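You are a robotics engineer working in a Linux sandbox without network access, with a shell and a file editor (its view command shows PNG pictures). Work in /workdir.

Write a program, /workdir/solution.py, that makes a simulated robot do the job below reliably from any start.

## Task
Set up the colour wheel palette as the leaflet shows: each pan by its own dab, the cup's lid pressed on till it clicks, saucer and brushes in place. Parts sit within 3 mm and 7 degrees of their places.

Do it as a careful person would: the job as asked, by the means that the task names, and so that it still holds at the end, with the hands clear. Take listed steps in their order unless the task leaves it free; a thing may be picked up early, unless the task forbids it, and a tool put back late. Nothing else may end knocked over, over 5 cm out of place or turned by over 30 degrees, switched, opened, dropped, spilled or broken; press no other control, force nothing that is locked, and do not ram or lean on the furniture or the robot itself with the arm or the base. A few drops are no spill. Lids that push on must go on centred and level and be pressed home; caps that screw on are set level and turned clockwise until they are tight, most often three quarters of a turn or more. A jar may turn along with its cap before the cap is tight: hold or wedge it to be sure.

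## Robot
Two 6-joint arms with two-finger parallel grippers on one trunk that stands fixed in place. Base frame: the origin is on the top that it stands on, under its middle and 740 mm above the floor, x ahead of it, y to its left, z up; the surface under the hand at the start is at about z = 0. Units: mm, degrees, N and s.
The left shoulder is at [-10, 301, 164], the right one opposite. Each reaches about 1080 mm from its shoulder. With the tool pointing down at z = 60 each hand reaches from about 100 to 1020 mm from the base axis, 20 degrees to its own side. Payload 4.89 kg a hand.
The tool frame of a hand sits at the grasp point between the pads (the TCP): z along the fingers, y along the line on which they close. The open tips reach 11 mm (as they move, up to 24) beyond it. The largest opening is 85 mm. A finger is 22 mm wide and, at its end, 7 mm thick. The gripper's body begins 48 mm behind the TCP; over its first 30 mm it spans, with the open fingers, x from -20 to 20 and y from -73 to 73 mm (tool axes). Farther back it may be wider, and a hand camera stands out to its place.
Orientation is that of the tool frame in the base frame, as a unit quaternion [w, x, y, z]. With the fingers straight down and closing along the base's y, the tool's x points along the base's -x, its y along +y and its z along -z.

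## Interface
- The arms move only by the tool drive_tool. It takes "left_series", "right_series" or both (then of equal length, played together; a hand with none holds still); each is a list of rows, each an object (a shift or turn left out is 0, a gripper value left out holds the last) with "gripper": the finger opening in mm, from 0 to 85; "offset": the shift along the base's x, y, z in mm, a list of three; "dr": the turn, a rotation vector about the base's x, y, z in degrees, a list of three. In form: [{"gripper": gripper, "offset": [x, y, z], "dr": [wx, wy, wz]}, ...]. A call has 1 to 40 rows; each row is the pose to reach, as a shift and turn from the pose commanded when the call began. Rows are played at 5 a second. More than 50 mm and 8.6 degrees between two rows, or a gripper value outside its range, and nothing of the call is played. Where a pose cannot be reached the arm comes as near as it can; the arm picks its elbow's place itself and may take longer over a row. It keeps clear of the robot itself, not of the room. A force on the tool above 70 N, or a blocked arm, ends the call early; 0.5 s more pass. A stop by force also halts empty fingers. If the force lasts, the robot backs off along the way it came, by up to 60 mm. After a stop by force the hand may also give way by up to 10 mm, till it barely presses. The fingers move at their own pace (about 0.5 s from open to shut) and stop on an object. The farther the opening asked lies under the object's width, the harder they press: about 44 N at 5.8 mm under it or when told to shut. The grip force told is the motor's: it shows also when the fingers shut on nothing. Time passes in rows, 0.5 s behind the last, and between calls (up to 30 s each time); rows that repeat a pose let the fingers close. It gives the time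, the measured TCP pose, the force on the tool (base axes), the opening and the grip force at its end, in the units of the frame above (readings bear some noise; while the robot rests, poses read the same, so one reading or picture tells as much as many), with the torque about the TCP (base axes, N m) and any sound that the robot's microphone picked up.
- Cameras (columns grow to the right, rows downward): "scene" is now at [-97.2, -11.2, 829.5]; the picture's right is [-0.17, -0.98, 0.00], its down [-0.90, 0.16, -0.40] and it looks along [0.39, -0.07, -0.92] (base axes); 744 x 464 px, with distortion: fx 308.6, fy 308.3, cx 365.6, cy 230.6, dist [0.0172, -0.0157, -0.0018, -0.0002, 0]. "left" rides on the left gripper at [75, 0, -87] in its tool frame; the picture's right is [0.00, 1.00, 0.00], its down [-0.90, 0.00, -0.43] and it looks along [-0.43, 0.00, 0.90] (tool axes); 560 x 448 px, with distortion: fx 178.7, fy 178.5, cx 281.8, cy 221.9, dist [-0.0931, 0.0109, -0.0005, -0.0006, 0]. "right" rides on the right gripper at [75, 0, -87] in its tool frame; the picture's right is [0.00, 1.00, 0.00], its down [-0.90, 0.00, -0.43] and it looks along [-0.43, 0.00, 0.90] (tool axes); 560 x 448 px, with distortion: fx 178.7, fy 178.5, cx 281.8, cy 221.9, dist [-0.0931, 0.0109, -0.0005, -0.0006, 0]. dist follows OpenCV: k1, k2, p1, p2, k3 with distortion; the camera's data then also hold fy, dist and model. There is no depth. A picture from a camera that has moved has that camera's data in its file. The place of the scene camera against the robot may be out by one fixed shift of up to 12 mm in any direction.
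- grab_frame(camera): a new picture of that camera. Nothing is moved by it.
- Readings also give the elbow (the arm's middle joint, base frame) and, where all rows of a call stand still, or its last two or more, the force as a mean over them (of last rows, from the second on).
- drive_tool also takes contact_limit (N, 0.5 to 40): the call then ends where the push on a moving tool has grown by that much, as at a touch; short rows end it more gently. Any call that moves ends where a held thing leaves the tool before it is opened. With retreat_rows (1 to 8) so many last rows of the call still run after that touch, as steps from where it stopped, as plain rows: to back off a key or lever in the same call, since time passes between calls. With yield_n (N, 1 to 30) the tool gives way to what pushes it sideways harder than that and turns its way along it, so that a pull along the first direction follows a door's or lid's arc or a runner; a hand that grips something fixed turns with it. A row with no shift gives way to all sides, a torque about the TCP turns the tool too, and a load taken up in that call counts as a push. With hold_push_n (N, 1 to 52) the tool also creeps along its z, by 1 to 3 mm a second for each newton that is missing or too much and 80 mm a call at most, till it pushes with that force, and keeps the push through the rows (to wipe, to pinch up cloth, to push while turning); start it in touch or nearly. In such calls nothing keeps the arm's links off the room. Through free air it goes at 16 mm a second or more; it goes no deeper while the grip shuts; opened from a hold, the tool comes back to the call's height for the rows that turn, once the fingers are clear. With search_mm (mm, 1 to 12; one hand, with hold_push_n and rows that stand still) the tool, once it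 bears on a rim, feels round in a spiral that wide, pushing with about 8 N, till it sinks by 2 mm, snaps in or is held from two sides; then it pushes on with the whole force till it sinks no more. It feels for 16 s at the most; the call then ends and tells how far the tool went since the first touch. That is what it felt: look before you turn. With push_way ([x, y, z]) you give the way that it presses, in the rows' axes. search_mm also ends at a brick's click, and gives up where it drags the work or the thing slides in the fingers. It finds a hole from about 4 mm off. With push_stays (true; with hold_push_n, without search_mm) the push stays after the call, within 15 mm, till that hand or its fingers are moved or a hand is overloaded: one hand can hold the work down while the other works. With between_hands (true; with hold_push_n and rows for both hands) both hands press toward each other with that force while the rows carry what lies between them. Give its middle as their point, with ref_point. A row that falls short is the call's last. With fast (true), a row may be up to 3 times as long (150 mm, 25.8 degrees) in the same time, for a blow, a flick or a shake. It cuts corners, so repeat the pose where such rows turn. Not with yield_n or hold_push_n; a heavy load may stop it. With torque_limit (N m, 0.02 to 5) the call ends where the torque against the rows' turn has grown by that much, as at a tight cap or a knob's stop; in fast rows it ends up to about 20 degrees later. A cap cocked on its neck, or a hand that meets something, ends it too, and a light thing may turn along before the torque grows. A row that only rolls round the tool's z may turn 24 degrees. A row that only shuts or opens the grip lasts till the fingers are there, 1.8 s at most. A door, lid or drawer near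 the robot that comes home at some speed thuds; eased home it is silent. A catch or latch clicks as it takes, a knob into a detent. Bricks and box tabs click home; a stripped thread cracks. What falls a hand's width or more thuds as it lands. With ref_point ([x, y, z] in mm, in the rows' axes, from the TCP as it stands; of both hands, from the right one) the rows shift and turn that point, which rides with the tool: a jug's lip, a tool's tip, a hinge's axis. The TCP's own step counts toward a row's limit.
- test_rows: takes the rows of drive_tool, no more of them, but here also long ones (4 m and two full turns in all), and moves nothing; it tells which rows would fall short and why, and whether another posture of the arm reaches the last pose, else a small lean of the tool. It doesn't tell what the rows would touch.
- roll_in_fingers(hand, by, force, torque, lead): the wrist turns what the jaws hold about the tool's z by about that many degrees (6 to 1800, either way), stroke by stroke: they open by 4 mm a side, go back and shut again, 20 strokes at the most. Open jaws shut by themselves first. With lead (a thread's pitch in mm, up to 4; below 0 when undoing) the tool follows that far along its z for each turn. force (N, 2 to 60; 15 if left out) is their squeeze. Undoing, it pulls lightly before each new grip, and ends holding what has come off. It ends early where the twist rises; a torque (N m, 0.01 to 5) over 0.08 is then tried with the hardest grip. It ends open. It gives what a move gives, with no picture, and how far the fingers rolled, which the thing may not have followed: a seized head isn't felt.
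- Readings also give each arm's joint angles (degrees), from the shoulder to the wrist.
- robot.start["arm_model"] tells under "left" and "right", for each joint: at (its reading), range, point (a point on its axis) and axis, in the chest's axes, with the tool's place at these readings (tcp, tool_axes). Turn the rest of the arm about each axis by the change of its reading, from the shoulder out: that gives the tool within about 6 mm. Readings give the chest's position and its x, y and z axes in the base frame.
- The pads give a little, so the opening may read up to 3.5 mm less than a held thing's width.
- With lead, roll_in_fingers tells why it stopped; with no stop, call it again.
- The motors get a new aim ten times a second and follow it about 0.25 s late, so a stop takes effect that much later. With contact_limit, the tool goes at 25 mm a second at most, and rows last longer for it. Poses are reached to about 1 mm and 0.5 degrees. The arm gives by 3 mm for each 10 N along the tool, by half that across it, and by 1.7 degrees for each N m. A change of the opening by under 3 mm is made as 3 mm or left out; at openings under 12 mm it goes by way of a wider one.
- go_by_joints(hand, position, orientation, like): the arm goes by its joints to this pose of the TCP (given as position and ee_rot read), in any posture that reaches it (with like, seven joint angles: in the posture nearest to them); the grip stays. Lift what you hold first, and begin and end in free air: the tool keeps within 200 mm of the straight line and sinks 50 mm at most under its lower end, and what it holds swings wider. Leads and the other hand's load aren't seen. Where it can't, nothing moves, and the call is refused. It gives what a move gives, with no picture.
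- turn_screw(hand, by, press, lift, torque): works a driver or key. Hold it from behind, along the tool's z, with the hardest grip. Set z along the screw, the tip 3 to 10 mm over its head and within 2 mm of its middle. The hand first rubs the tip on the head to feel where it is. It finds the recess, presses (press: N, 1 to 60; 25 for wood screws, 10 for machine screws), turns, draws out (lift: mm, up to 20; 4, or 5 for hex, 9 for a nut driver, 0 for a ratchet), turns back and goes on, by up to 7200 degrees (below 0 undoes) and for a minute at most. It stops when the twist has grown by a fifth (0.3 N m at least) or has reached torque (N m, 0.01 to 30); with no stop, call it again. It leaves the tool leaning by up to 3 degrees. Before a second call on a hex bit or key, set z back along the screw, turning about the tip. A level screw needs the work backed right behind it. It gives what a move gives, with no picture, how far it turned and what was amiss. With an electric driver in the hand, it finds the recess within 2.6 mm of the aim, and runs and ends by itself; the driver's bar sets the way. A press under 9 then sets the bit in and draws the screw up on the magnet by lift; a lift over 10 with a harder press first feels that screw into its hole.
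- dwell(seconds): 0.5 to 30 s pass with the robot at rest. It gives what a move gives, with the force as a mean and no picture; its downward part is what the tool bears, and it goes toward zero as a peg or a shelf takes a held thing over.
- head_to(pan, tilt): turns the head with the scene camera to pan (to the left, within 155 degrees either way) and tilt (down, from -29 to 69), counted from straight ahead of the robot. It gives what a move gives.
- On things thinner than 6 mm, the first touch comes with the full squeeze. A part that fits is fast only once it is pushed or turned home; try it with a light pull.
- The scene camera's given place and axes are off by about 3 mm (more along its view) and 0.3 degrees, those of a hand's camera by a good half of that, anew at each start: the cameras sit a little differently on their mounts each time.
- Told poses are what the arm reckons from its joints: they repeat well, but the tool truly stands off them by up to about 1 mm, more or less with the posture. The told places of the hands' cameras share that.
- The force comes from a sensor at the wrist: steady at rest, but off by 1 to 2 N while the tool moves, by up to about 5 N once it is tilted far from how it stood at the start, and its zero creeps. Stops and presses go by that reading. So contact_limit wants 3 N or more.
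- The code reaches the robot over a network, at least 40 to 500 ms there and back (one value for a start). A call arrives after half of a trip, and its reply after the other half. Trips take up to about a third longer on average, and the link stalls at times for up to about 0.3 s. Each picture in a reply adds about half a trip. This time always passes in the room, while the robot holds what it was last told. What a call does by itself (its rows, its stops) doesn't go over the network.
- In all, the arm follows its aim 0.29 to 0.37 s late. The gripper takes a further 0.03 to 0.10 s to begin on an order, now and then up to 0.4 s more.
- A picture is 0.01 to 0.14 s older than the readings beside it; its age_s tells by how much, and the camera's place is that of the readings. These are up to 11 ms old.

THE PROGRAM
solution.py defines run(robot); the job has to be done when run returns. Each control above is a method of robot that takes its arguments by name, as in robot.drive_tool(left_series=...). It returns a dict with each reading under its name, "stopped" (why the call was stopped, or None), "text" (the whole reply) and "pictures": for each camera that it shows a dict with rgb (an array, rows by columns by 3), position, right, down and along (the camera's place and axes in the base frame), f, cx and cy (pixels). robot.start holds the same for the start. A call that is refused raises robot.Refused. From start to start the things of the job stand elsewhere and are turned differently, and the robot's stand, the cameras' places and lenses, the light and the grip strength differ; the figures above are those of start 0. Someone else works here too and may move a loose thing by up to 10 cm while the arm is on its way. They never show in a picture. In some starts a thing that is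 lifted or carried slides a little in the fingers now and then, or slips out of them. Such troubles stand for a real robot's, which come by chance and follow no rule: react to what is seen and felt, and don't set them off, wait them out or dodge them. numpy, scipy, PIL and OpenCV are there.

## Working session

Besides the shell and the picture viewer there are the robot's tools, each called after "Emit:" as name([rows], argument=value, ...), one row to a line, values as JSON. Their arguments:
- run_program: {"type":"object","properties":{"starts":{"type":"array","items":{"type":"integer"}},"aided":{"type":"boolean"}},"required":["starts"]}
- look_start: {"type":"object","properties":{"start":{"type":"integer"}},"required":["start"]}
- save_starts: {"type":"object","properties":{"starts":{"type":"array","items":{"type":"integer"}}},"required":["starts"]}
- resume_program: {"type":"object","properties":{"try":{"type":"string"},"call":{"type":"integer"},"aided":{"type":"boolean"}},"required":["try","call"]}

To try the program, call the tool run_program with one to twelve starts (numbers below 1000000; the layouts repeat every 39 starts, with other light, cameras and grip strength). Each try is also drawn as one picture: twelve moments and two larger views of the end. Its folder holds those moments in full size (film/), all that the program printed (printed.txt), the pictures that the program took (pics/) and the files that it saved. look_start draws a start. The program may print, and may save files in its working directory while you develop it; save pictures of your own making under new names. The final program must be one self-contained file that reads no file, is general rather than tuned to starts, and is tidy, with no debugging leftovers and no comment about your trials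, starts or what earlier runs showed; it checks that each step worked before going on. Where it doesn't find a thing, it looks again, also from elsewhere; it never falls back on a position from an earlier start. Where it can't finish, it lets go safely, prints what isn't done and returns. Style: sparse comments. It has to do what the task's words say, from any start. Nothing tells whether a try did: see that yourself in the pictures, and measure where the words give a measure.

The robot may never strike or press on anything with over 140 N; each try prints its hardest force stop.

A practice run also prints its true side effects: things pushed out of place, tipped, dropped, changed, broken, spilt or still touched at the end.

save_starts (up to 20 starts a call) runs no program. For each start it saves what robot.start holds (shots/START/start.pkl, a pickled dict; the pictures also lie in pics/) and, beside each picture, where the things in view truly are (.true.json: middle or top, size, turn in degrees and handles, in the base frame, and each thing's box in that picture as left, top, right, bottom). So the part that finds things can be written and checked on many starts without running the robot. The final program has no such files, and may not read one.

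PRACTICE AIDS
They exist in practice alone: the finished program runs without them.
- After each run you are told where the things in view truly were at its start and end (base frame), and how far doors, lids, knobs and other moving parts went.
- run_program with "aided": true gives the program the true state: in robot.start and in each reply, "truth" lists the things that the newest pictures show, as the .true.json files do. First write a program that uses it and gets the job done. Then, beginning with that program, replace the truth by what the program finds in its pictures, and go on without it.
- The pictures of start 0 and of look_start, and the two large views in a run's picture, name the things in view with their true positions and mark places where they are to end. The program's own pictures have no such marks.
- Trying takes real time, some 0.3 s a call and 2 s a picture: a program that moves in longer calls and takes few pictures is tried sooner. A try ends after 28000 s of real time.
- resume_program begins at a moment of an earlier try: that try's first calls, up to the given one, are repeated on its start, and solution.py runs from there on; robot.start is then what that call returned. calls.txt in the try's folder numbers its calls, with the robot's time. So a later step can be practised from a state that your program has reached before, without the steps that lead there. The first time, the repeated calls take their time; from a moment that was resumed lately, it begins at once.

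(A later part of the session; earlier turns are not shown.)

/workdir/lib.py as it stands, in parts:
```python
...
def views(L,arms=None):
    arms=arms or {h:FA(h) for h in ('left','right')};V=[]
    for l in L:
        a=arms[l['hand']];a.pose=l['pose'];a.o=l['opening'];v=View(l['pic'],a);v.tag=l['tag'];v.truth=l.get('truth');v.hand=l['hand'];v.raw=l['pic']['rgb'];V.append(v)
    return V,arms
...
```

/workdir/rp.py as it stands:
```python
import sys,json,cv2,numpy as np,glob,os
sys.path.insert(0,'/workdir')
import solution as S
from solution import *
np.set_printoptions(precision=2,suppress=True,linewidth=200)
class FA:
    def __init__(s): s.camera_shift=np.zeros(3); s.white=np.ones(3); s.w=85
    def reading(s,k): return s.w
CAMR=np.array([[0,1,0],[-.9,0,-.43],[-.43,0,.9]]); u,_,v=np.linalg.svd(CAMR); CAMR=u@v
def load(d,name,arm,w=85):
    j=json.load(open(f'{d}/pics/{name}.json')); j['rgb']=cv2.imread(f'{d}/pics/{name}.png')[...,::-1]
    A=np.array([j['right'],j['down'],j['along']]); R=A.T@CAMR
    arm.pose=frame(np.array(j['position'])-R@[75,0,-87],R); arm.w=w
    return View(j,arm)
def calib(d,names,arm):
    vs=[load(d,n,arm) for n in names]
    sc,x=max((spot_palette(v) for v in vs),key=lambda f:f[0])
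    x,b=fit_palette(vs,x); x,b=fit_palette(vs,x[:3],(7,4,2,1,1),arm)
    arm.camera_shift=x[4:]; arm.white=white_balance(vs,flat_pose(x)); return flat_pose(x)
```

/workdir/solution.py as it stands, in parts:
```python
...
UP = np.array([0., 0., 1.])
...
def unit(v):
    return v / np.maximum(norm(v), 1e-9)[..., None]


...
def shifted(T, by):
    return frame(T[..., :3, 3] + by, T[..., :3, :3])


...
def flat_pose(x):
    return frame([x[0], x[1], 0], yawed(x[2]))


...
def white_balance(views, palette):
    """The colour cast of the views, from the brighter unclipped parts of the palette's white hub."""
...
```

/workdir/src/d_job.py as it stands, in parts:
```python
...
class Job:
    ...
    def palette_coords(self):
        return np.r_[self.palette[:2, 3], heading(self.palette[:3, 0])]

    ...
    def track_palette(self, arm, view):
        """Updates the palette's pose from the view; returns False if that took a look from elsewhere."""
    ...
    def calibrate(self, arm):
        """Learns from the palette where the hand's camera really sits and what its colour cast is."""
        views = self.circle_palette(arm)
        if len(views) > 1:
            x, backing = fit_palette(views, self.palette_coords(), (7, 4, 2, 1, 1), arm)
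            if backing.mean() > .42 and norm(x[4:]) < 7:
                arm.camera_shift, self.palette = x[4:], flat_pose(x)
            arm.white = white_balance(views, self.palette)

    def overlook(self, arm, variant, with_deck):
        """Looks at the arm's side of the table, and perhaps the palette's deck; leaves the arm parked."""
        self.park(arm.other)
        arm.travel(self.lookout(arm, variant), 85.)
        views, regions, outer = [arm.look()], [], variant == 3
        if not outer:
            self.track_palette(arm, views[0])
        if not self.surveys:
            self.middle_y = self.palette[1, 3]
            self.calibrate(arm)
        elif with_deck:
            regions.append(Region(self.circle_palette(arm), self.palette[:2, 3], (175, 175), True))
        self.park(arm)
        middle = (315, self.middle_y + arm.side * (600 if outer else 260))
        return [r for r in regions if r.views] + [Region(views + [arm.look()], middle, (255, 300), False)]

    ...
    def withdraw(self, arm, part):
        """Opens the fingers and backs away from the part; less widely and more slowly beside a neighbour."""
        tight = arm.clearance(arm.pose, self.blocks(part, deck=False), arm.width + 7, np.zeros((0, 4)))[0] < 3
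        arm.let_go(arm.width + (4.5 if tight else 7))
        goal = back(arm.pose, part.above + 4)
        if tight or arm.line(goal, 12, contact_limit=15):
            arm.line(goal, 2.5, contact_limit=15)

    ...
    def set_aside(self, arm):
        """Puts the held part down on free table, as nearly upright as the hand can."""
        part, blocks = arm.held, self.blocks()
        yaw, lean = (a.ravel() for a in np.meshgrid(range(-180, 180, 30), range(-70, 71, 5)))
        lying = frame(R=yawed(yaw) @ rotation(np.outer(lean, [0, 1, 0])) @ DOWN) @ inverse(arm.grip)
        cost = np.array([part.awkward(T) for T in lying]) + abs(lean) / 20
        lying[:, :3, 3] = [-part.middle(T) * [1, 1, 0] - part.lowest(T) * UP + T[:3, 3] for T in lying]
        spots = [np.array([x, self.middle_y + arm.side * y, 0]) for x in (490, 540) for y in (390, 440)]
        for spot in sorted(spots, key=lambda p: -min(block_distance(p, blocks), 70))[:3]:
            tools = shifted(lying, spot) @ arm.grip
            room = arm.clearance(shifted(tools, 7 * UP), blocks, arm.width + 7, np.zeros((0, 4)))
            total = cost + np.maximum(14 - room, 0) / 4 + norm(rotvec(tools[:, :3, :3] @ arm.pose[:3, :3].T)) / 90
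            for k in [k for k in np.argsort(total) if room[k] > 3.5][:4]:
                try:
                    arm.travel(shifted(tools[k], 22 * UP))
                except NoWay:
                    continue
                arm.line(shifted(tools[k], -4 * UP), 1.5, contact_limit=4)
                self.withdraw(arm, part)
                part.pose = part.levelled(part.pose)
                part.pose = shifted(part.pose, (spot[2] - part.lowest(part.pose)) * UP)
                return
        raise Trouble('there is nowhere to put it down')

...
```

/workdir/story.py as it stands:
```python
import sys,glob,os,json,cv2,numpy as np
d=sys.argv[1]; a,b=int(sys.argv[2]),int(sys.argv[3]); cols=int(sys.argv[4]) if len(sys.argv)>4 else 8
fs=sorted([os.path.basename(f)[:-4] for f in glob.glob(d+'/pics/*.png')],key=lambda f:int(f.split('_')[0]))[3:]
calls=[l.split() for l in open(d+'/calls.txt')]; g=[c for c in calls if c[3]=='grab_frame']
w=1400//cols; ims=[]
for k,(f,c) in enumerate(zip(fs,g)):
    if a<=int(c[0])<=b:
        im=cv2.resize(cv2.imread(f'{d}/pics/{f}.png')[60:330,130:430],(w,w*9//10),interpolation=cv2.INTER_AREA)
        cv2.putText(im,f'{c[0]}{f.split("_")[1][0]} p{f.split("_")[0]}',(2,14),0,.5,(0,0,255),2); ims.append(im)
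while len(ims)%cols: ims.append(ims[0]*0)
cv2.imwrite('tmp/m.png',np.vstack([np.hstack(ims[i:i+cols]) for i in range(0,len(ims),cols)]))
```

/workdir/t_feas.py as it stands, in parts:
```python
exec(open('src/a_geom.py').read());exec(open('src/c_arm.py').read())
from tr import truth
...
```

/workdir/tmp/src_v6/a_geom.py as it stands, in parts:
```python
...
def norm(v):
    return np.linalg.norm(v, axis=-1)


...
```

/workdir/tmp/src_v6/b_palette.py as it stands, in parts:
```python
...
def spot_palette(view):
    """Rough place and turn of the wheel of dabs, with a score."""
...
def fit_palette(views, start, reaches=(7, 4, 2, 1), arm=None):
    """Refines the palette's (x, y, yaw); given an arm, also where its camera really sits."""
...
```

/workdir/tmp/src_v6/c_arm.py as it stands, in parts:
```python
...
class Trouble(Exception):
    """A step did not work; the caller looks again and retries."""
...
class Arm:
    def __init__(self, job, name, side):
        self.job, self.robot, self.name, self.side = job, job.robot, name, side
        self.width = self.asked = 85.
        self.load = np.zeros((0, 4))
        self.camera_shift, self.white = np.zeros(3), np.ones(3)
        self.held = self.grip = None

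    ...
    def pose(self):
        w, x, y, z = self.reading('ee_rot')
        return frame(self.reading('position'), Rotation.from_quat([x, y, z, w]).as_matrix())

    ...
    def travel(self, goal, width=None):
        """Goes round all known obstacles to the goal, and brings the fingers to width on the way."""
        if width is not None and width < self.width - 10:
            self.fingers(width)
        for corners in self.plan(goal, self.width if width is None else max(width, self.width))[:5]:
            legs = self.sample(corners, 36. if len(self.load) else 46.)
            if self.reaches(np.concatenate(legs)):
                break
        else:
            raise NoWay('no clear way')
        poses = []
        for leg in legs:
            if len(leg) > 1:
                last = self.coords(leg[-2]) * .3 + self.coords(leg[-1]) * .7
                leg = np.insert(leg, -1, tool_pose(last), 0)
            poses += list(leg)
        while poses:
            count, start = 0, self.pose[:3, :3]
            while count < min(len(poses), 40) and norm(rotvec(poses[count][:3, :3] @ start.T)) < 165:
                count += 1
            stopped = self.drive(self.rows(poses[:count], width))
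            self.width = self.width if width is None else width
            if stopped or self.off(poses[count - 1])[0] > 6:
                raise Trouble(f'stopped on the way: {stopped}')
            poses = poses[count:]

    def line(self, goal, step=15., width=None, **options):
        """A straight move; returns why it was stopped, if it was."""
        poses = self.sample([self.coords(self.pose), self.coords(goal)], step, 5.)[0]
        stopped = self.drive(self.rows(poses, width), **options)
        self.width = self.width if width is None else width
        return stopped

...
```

View /workdir/tmp/m1.png

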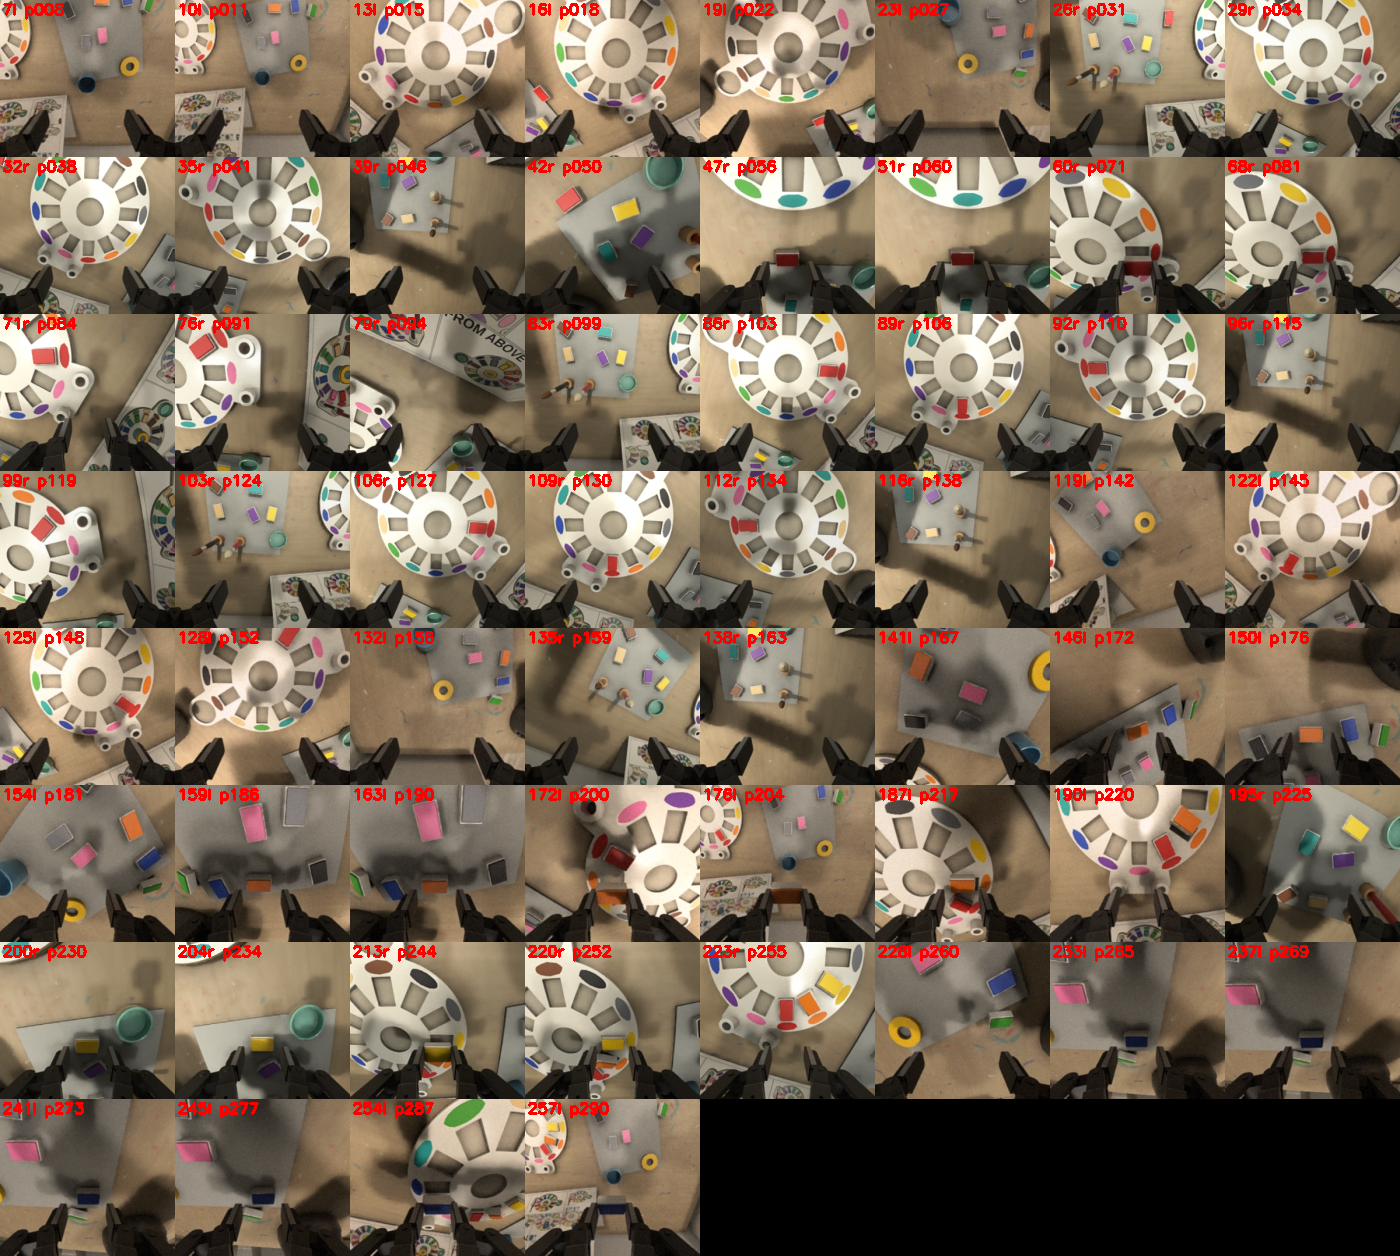

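View /workdir/tmp/m2.png

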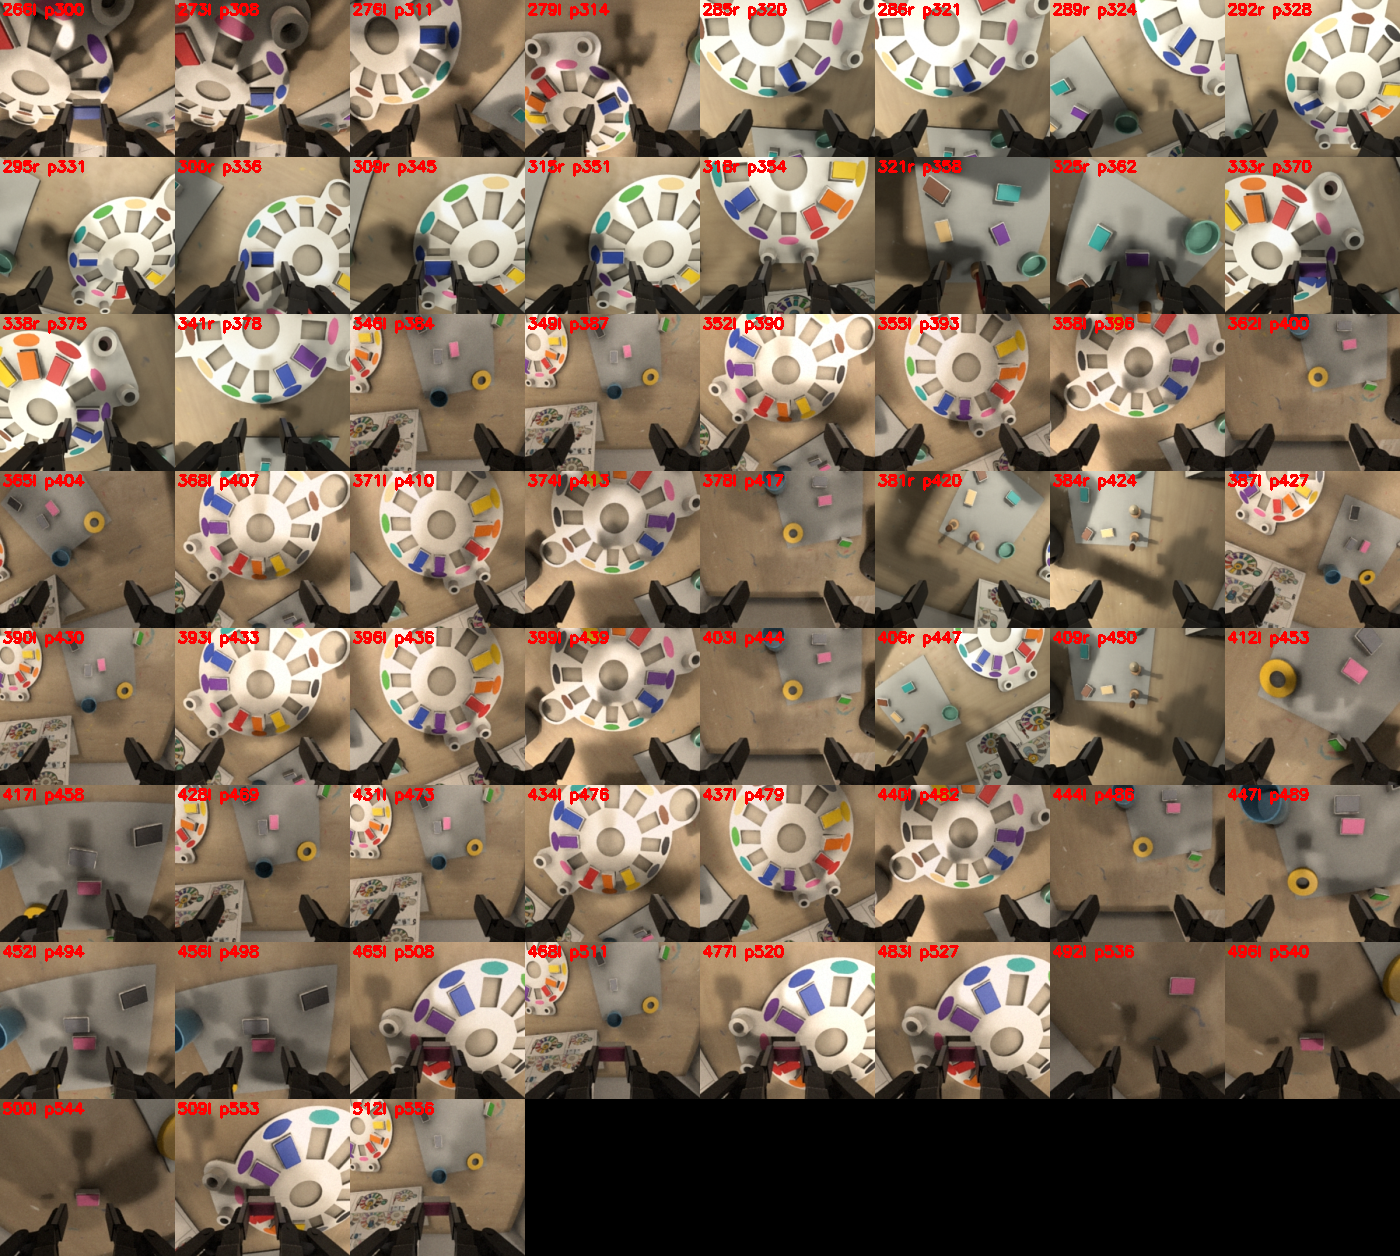

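```bash
cd /workdir && cat > t_cal.py <<'E'
from rp import *
import warnings; warnings.simplefilter('ignore')
def names(d,side): return [f for f in sorted([os.path.basename(f)[:-4] for f in glob.glob(d+'/pics/*.png')],key=lambda f:int(f.split('_')[0]))[3:] if side in f]
def show(d,ns):
    a=FA();vs=[load(d,n,a) for n in ns]
    print(ns,{k:v for k,v in json.load(open(f'{d}/pics/{ns[0]}.json')).items() if k in('f','fy','cx','cy','dist')})
    for n,v in zip(ns,vs):
        sc,x=spot_palette(v);x2,b=fit_palette([v],x);print(' ',n,round(sc,2),x,x2,b.mean().round(2),len(b))
    sc,x=max((spot_palette(v) for v in vs),key=lambda f:f[0])
    x,b=fit_palette(vs,x);print('  joint',x,b.mean().round(2))
    x,b=fit_palette(vs,x[:3],(7,4,2,1,1),a);print('  calib',x,b.mean().round(2))
if __name__=='__main__':
    d='runs/060_start15637'
    show(d,['015_left','018_left','022_left']);show(d,['008_left','011_left']);show(d,['034_right','038_right','041_right'])
    d='runs/060_start15632'
    print(names(d,'left')[:12],names(d,'right')[:12])
    show(d,names(d,'left')[:6]);show(d,names(d,'right')[:6])
E
python3 t_cal.py; python3 story.py runs/060_start15632 0 80 6
```

```text
['015_left', '018_left', '022_left'] {'f': 178.7, 'cx': 281.8, 'cy': 221.9, 'fy': 178.5, 'dist': [-0.0931, 0.0109, -0.0005, -0.0006, 0]}
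  015_left 0.97 [246. -33.   0.] [245.64 -34.06  -1.89  -0.83] 0.14 168
  018_left 0.95 [243. -30.   0.] [243.06 -31.44  -1.75  -0.4 ] 0.26 168
  022_left 0.96 [246. -24.   0.] [245.72 -23.67  -1.81  -2.22] 0.36 168
  joint [244.84 -30.09  -1.22  -0.03] 0.21
  calib [246.08 -28.19  -1.9   -0.1   -3.97   2.63   5.37] 0.73
['008_left', '011_left'] {'f': 178.7, 'cx': 281.8, 'cy': 221.9, 'fy': 178.5, 'dist': [-0.0931, 0.0109, -0.0005, -0.0006, 0]}
  008_left 0.98 [243. -36.   0.] [242.69 -35.61  -1.8   -0.95] 0.41 168
  011_left 0.97 [243. -36. 356.] [241.7  -34.09 358.17  -0.26] 0.51 168
  joint [242.3  -34.55  -1.77  -0.58] 0.44
  calib [242.7  -30.65  -1.89  -0.43  -0.06   0.66   4.57] 0.76
['034_right', '038_right', '041_right'] {'f': 178.7, 'cx': 281.8, 'cy': 221.9, 'fy': 178.5, 'dist': [-0.0931, 0.0109, -0.0005, -0.0006, 0]}
  034_right 0.98 [246. -30. 356.] [246.95 -30.   357.79  -0.56] 0.31 168
  038_right 0.98 [249. -30. 356.] [249.06 -29.5  357.88  -0.23] 0.35 168
  041_right 0.98 [249. -27. 356.] [248.1  -27.32 357.79  -0.07] 0.37 168
  joint [247.95 -29.22 357.9   -0.35] 0.34
  calib [247.52 -28.96 357.8   -0.04   0.36   1.3   -2.39] 0.77
['008_left', '012_left', '015_left', '019_left', '024_left', '044_left', '047_left', '051_left', '054_left', '059_left', '120_left', '126_left'] ['028_right', '031_right', '034_right', '038_right', '063_right', '066_right', '070_right', '073_right', '077_right', '082_right', '090_right', '096_right']
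['008_left', '012_left', '015_left', '019_left', '024_left', '044_left'] {'f': 178.7, 'cx': 281.8, 'cy': 221.9, 'fy': 178.5, 'dist': [-0.0931, 0.0109, -0.0005, -0.0006, 0]}
  008_left 0.98 [300. -81. 268.] [300.47 -81.6  269.9   -0.35] 0.79 168
  012_left 0.99 [303. -81. 268.] [302.78 -81.16 269.81  -0.01] 0.76 168
  015_left 0.99 [300. -81. 268.] [300.89 -81.42 269.84  -0.04] 0.76 168
  019_left 0.98 [300. -81. 268.] [300.52 -79.67 269.81  -0.06] 0.76 168
  024_left 0.31 [279. 294.  40.] [280.4  294.41  41.22  -0.4 ] 0.11 168
  044_left 0.98 [300. -81. 268.] [299.81 -81.33 269.91  -0.61] 0.79 168
  joint [300.75 -81.19 269.87  -0.24] 0.53
  calib [301.52 -80.42 269.85  -0.1   -0.24   1.32  -0.01] 0.7
['028_right', '031_right', '034_right', '038_right', '063_right', '066_right'] {'f': 178.7, 'cx': 281.8, 'cy': 221.9, 'fy': 178.5, 'dist': [-0.0931, 0.0109, -0.0005, -0.0006, 0]}
  028_right 0.92 [300. -90. 272.] [300.32 -88.57 270.32  -0.6 ] 0.3 168
  031_right 0.94 [300. -90. 272.] [301.18 -89.01 270.11  -0.56] 0.4 168
  034_right 0.9 [303. -93. 272.] [303.68 -91.06 270.01  -0.74] 0.41 168
  038_right 0.88 [297. -87. 272.] [299.2  -86.78 270.11  -0.7 ] 0.4 168
  063_right 0.91 [303. -93. 272.] [304.41 -91.45 270.17  -0.64] 0.34 168
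  066_right 0.93 [300. -90. 272.] [301.62 -88.78 270.05  -0.69] 0.43 168
  joint [300.76 -89.16 270.34  -1.02] 0.29
  calib [301.28 -81.4  270.02  -0.78  -0.7    4.28  -6.13] 0.72
```

View /workdir/tmp/m.png

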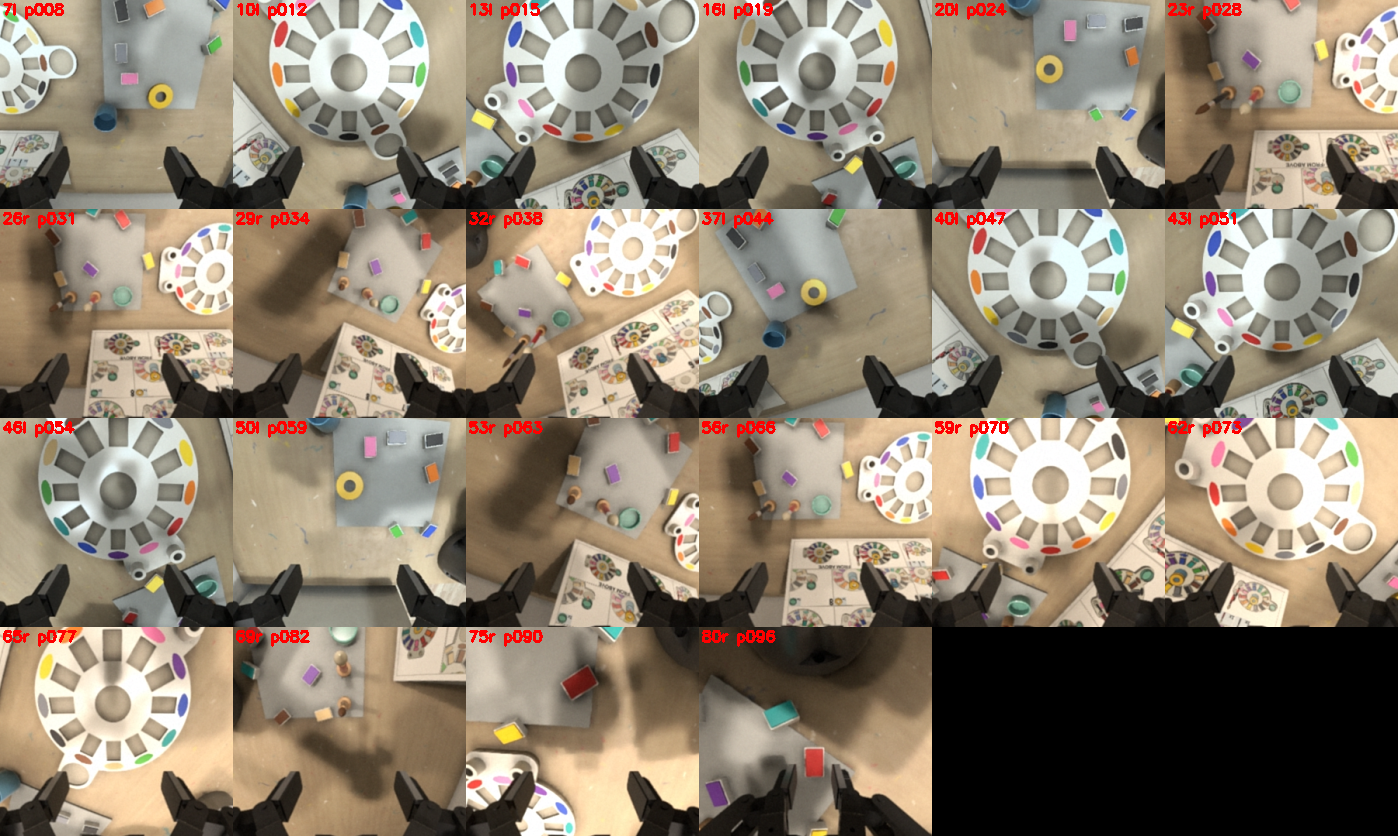

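```bash
cd /workdir && cat > t_cal2.py <<'E'
from t_cal import *
import pickle
from multiprocessing import Pool
def one(d):
    out=[]
    for side in ('left','right'):
        a=FA();vs=[];ns=names(d,side)[:14]
        if len(ns)<5: continue
        first=load(d,ns[0],a)
        for n in ns:
            v=load(d,n,a)
            if abs(a.pose[2,3]-125)<3 and len(vs)<3: vs.append(v)
        if len(vs)<2: continue
        sc,x=spot_palette(first);x1,b1=fit_palette([first],x)
        xa,ba=fit_palette(vs,x,(7,4,2,1,1),a)
        xb,bb=fit_palette(vs,x,(12,9,7,4,2,1,1),a)
        xc,bc=fit_palette(vs,x1[:3],(7,4,2,1,1),a)
        a.camera_shift=xb[4:];x2,b2=fit_palette([first],xb[:3])
        out.append((d,side,sc,b1.mean(),x,xa,ba.mean(),xb,bb.mean(),xc,bc.mean(),b2.mean(),len(vs)))
    return out
if __name__=='__main__':
    ds=[d for k in('037','038','039','041','054','059','060') for d in sorted(glob.glob(f'runs/{k}_start*'))]
    with Pool(2) as p: r=sum(p.map(one,ds,1),[])
    pickle.dump(r,open('tmp/cal.pkl','wb'))
    S_=np.array([x[7][4:] for x in r]);print(len(r),'mean',S_.mean(0),'sd',S_.std(0),'norm pct',np.percentile(norm(S_),[50,90,95,99,100]))
    for k,n in ((2,'spot score'),(3,'first uncal'),(6,'narrow'),(8,'wide'),(10,'from fit'),(11,'first cal')): print(n,np.percentile([x[k] for x in r],[0,2,10,50,100]))
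    print('narrow vs wide',np.sort([norm(x[5][4:]-x[7][4:]) for x in r])[-5:],'rough err',np.sort([norm(x[4][:2]-x[7][:2]) for x in r])[-5:])
    for x in sorted(r,key=lambda x:-norm(x[7][4:]))[:8]: print(x[0],x[1],x[7][3:],round(norm(x[7][4:]),1),round(x[8],2),round(x[3],2))
E
time python3 t_cal2.py
```

```text
164 mean [-0.52  0.4  -0.56] sd [1.25 1.16 2.07] norm pct [2.32 4.04 5.17 6.35 7.18]
spot score [0.7  0.79 0.92 0.98 0.99]
first uncal [0.3  0.32 0.48 0.69 0.82]
narrow [0.16 0.68 0.7  0.75 0.8 ]
wide [0.68 0.69 0.7  0.75 0.8 ]
from fit [0.32 0.68 0.7  0.75 0.8 ]
first cal [0.58 0.65 0.69 0.77 0.83]
narrow vs wide [0.02 0.03 0.03 3.76 7.22] rough err [5.76 5.87 7.87 8.17 8.4 ]
runs/060_start15637 left [-0.1  -3.97  2.63  5.38] 7.2 0.73 0.41
runs/037_start178 right [ 0.14  1.15  0.1  -6.39] 6.5 0.78 0.33
runs/037_start183 left [-0.07 -1.38 -0.02 -6.11] 6.3 0.75 0.31
runs/037_start190 left [ 0.06 -3.72 -0.13  4.85] 6.1 0.76 0.32
runs/060_start15632 right [-0.23 -0.23  3.58 -4.52] 5.8 0.72 0.3
runs/054_start11707 right [-0.23  1.27 -1.59 -5.38] 5.8 0.73 0.33
runs/039_start3917 left [ 0.05  0.61  3.13 -4.65] 5.6 0.78 0.44
runs/039_start3920 right [-0.01  1.06  0.35 -5.26] 5.4 0.75 0.32
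real	0m54.504s
user	1m21.676s
sys	0m3.374s
```

```bash
cd /workdir && cp -r src tmp/src_v7 && python3 - <<'E'
def sub(path, old, new):
    s = open(path).read(); assert s.count(old) == 1, (path, old, s.count(old)); open(path, 'w').write(s.replace(old, new))
A, J = 'src/c_arm.py', 'src/d_job.py'
sub(A, "self.camera_shift, self.white = np.zeros(3), np.ones(3)", "self.camera_shift, self.white, self.calibrated = np.zeros(3), np.ones(3), False")
sub(A, "raise Trouble(f'stopped on the way: {stopped}')", "raise Trouble(stopped or 'the hand fell short on its way')")
sub(J, '''        if len(views) > 1:
            x, backing = fit_palette(views, self.palette_coords(), (7, 4, 2, 1, 1), arm)
            if backing.mean() > .42 and norm(x[4:]) < 7:
                arm.camera_shift, self.palette = x[4:], flat_pose(x)
            arm.white = white_balance(views, self.palette)
''', '''        starts = [self.palette_coords()] + [x for score, x in map(spot_palette, views) if score > .5]
        for start in starts if len(views) > 1 else ():
            x, backing = fit_palette(views, start, (12, 9, 7, 4, 2, 1, 1), arm)
            if backing.mean() > .55 and norm(x[4:]) < 16:
                self.palette, self.middle_y = flat_pose(x), x[1]
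                arm.camera_shift, arm.calibrated = x[4:], True
                arm.white = white_balance(views, self.palette)
                return
        self.palette = flat_pose(starts[-1])
        raise Trouble(f'the {arm.name} camera does not show the palette clearly')
''')
sub(J, '''        if not outer:
            self.track_palette(arm, views[0])
        if not self.surveys:
            self.middle_y = self.palette[1, 3]
            self.calibrate(arm)
        elif with_deck:
''', '''        if not arm.calibrated:
            self.calibrate(arm)
        elif not outer:
            self.track_palette(arm, views[0])
        if self.surveys and with_deck:
''')
sub(J, '''                arm.line(shifted(tools[k], -4 * UP), 1.5, contact_limit=4)
                self.withdraw(arm, part)
''', '''                arm.line(shifted(tools[k], -4 * UP), 1.5, contact_limit=4)
                if arm.pose[2, 3] > tools[k][2, 3] + 11:  # it has met another thing
                    arm.line(shifted(arm.pose, 25 * UP))
                    break
                self.withdraw(arm, part)
''')
E
./build.sh && awk 'length>120' solution.py; cat > t_cal3.py <<'E'
from t_cal import *
from multiprocessing import Pool
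def one(d):
    out=[];rng=np.random.default_rng(len(d))
    for side in ('left','right'):
        a=FA();a.name=side;vs=[];ns=names(d,side)[:14]
        for n in ns:
            v=load(d,n,a)
            if abs(a.pose[2,3]-125)<3 and len(vs)<3: vs.append(v)
        if len(vs)<2: continue
        x=spot_palette(vs[0])[1];res=[]
        for off,use in ((0,vs),(15,vs),(90,vs),(15,vs[:2]),(15,vs[1:])):
            if len(use)<2: continue
            a.camera_shift=np.zeros(3);a.white=np.ones(3)
            j=Job.__new__(Job);j.palette=flat_pose(x+np.r_[unit(rng.normal(size=2))*off,rng.normal()*off/5]);j.circle_palette=lambda arm:use
            try: j.calibrate(a);res.append(a.camera_shift)
            except Trouble: res.append(np.full(3,99.))
        out.append((d,side,norm(np.array(res)-res[0]),res[0]))
    return out
if __name__=='__main__':
    ds=[d for k in('037','039','054','059','060') for d in sorted(glob.glob(f'runs/{k}_start*'))]
    with Pool(2) as p: r=sum(p.map(one,ds,1),[])
    print(len(r),'max shift',max(norm(x[3]) for x in r),'views<3',sum(len(x[2])<5 for x in r));print(np.percentile([x[2] for x in r if len(x[2])==5],[50,95,100],0))
E
time python3 t_cal3.py
```

```text
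120 max shift 7.188101695253054 views<3 0
[[0.   0.   0.   0.13 0.13]
 [0.   0.   0.   0.25 0.24]
 [0.   0.01 0.   0.49 0.45]]
real	1m35.589s
user	3m4.122s
sys	0m1.575s
```

```bash
cd /workdir && cp solution.py tmp/solution_v8.py && md5sum solution.py
```

```text
351c28a827af08b4981aee06a2581d59  solution.py
```

Emit:
run_program(starts=[15637,15632])

```text
start 15637: the program ran to its end; ended at 783 s after 610 calls; force stops 0; side effects: none; picture: runs/061_start15637/film.png
truly, at the start (base frame, mm): colour wheel palette middle [235.0, -29.0, 18.0], turned -2.0 degrees; blue paint pan middle [198.0, 311.0, 14.0], turned 13.0 degrees; orange paint pan middle [205.0, 255.0, 14.0], turned 90.0 degrees; black paint pan middle [226.0, 178.0, 14.0], turned 24.0 degrees; green paint pan middle [207.0, 363.0, 12.0], turned -11.0 degrees; pink paint pan middle [281.0, 259.0, 14.0], turned 10.0 degrees; grey paint pan middle [296.0, 219.0, 14.0], turned 1.0 degrees; red paint pan middle [234.0, -207.0, 8.0], turned 178.0 degrees; teal paint pan middle [237.0, -302.0, 14.0], turned -98.0 degrees; brown paint pan middle [226.0, -399.0, 14.0], turned 50.0 degrees; yellow paint pan middle [294.0, -262.0, 14.0], turned -12.0 degrees; purple paint pan middle [296.0, -309.0, 14.0], turned -154.0 degrees; beige paint pan middle [285.0, -397.0, 14.0], turned 7.0 degrees; wash brush middle [363.0, -346.0, 76.0], turned -94.0 degrees; quill brush middle [359.0, -408.0, 76.0], turned -94.0 degrees; water cup middle [398.0, 220.0, 28.0], turned 82.0 degrees
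truly, at the end (base frame, mm): colour wheel palette middle [235.0, -29.0, 18.0], turned -2.0 degrees; blue paint pan middle [280.0, -92.0, 17.0], turned -62.0 degrees; orange paint pan middle [285.0, 32.0, 17.0], turned 58.0 degrees; black paint pan middle [185.0, 9.0, 17.0], turned -33.0 degrees; green paint pan middle [208.0, -90.0, 17.0], turned 58.0 degrees; pink paint pan middle [318.0, -32.0, 17.0], turned -2.0 degrees; grey paint pan middle [213.0, 35.0, 17.0], turned -62.0 degrees; red paint pan middle [310.0, 5.0, 17.0], turned -152.0 degrees; teal paint pan middle [244.0, -101.0, 17.0], turned -92.0 degrees; brown paint pan middle [174.0, -26.0, 17.0], turned 178.0 degrees; yellow paint pan middle [249.0, 43.0, 17.0], turned 88.0 degrees; purple paint pan middle [308.0, -67.0, 17.0], turned 148.0 degrees; beige paint pan middle [184.0, -63.0, 17.0], turned 28.0 degrees; wash brush middle [372.0, 0.0, 79.0], turned -94.0 degrees; quill brush middle [369.0, -67.0, 79.0], turned -96.0 degrees; water cup middle [246.0, -30.0, 31.0], turned 80.0 degrees
beige pan: it is not where it was
brown pan: stopped in row 14 (right hand): the held thing left the tool; the commanded pose is now the measured one
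Everything is in its place.

start 15632: the program ran to its end; ended at 734 s after 547 calls; force stops 0; side effects: none; picture: runs/061_start15632/film.png
truly, at the start (base frame, mm): colour wheel palette middle [302.0, -70.0, 18.0], turned -90.0 degrees; blue paint pan middle [188.0, 350.0, 13.0], turned 70.0 degrees; orange paint pan middle [210.0, 230.0, 14.0], turned -64.0 degrees; black paint pan middle [217.0, 173.0, 14.0], turned 12.0 degrees; green paint pan middle [265.0, 352.0, 13.0], turned 128.0 degrees; pink paint pan middle [334.0, 190.0, 14.0], turned -87.0 degrees; grey paint pan middle [287.0, 173.0, 14.0], turned 4.0 degrees; red paint pan middle [198.0, -316.0, 14.0], turned 35.0 degrees; teal paint pan middle [176.0, -375.0, 13.0], turned 150.0 degrees; brown paint pan middle [228.0, -470.0, 14.0], turned 36.0 degrees; yellow paint pan middle [281.0, -256.0, 12.0], turned 23.0 degrees; purple paint pan middle [299.0, -391.0, 14.0], turned 48.0 degrees; beige paint pan middle [318.0, -466.0, 14.0], turned 15.0 degrees; wash brush middle [362.0, -382.0, 76.0], turned -90.0 degrees; quill brush middle [362.0, -444.0, 76.0], turned -90.0 degrees; water cup middle [414.0, 140.0, 26.0], turned 71.0 degrees
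truly, at the end (base frame, mm): colour wheel palette middle [301.0, -71.0, 18.0], turned -90.0 degrees; blue paint pan middle [238.0, -119.0, 17.0], turned 30.0 degrees; orange paint pan middle [363.0, -119.0, 17.0], turned -30.0 degrees; black paint pan middle [337.0, -20.0, 17.0], turned -121.0 degrees; green paint pan middle [239.0, -46.0, 17.0], turned 150.0 degrees; pink paint pan middle [300.0, -154.0, 17.0], turned -91.0 degrees; grey paint pan middle [364.0, -47.0, 17.0], turned 29.0 degrees; red paint pan middle [337.0, -145.0, 17.0], turned 120.0 degrees; teal paint pan middle [229.0, -82.0, 17.0], turned -1.0 degrees; brown paint pan middle [301.0, -11.0, 17.0], turned 90.0 degrees; yellow paint pan middle [373.0, -83.0, 17.0], turned 0.0 degrees; purple paint pan middle [265.0, -145.0, 17.0], turned 60.0 degrees; beige paint pan middle [265.0, -20.0, 17.0], turned 120.0 degrees; wash brush middle [334.0, -207.0, 79.0], turned -80.0 degrees; quill brush middle [267.0, -206.0, 79.0], turned -80.0 degrees; water cup middle [301.0, -84.0, 31.0], turned 80.0 degrees
Everything is in its place.
```

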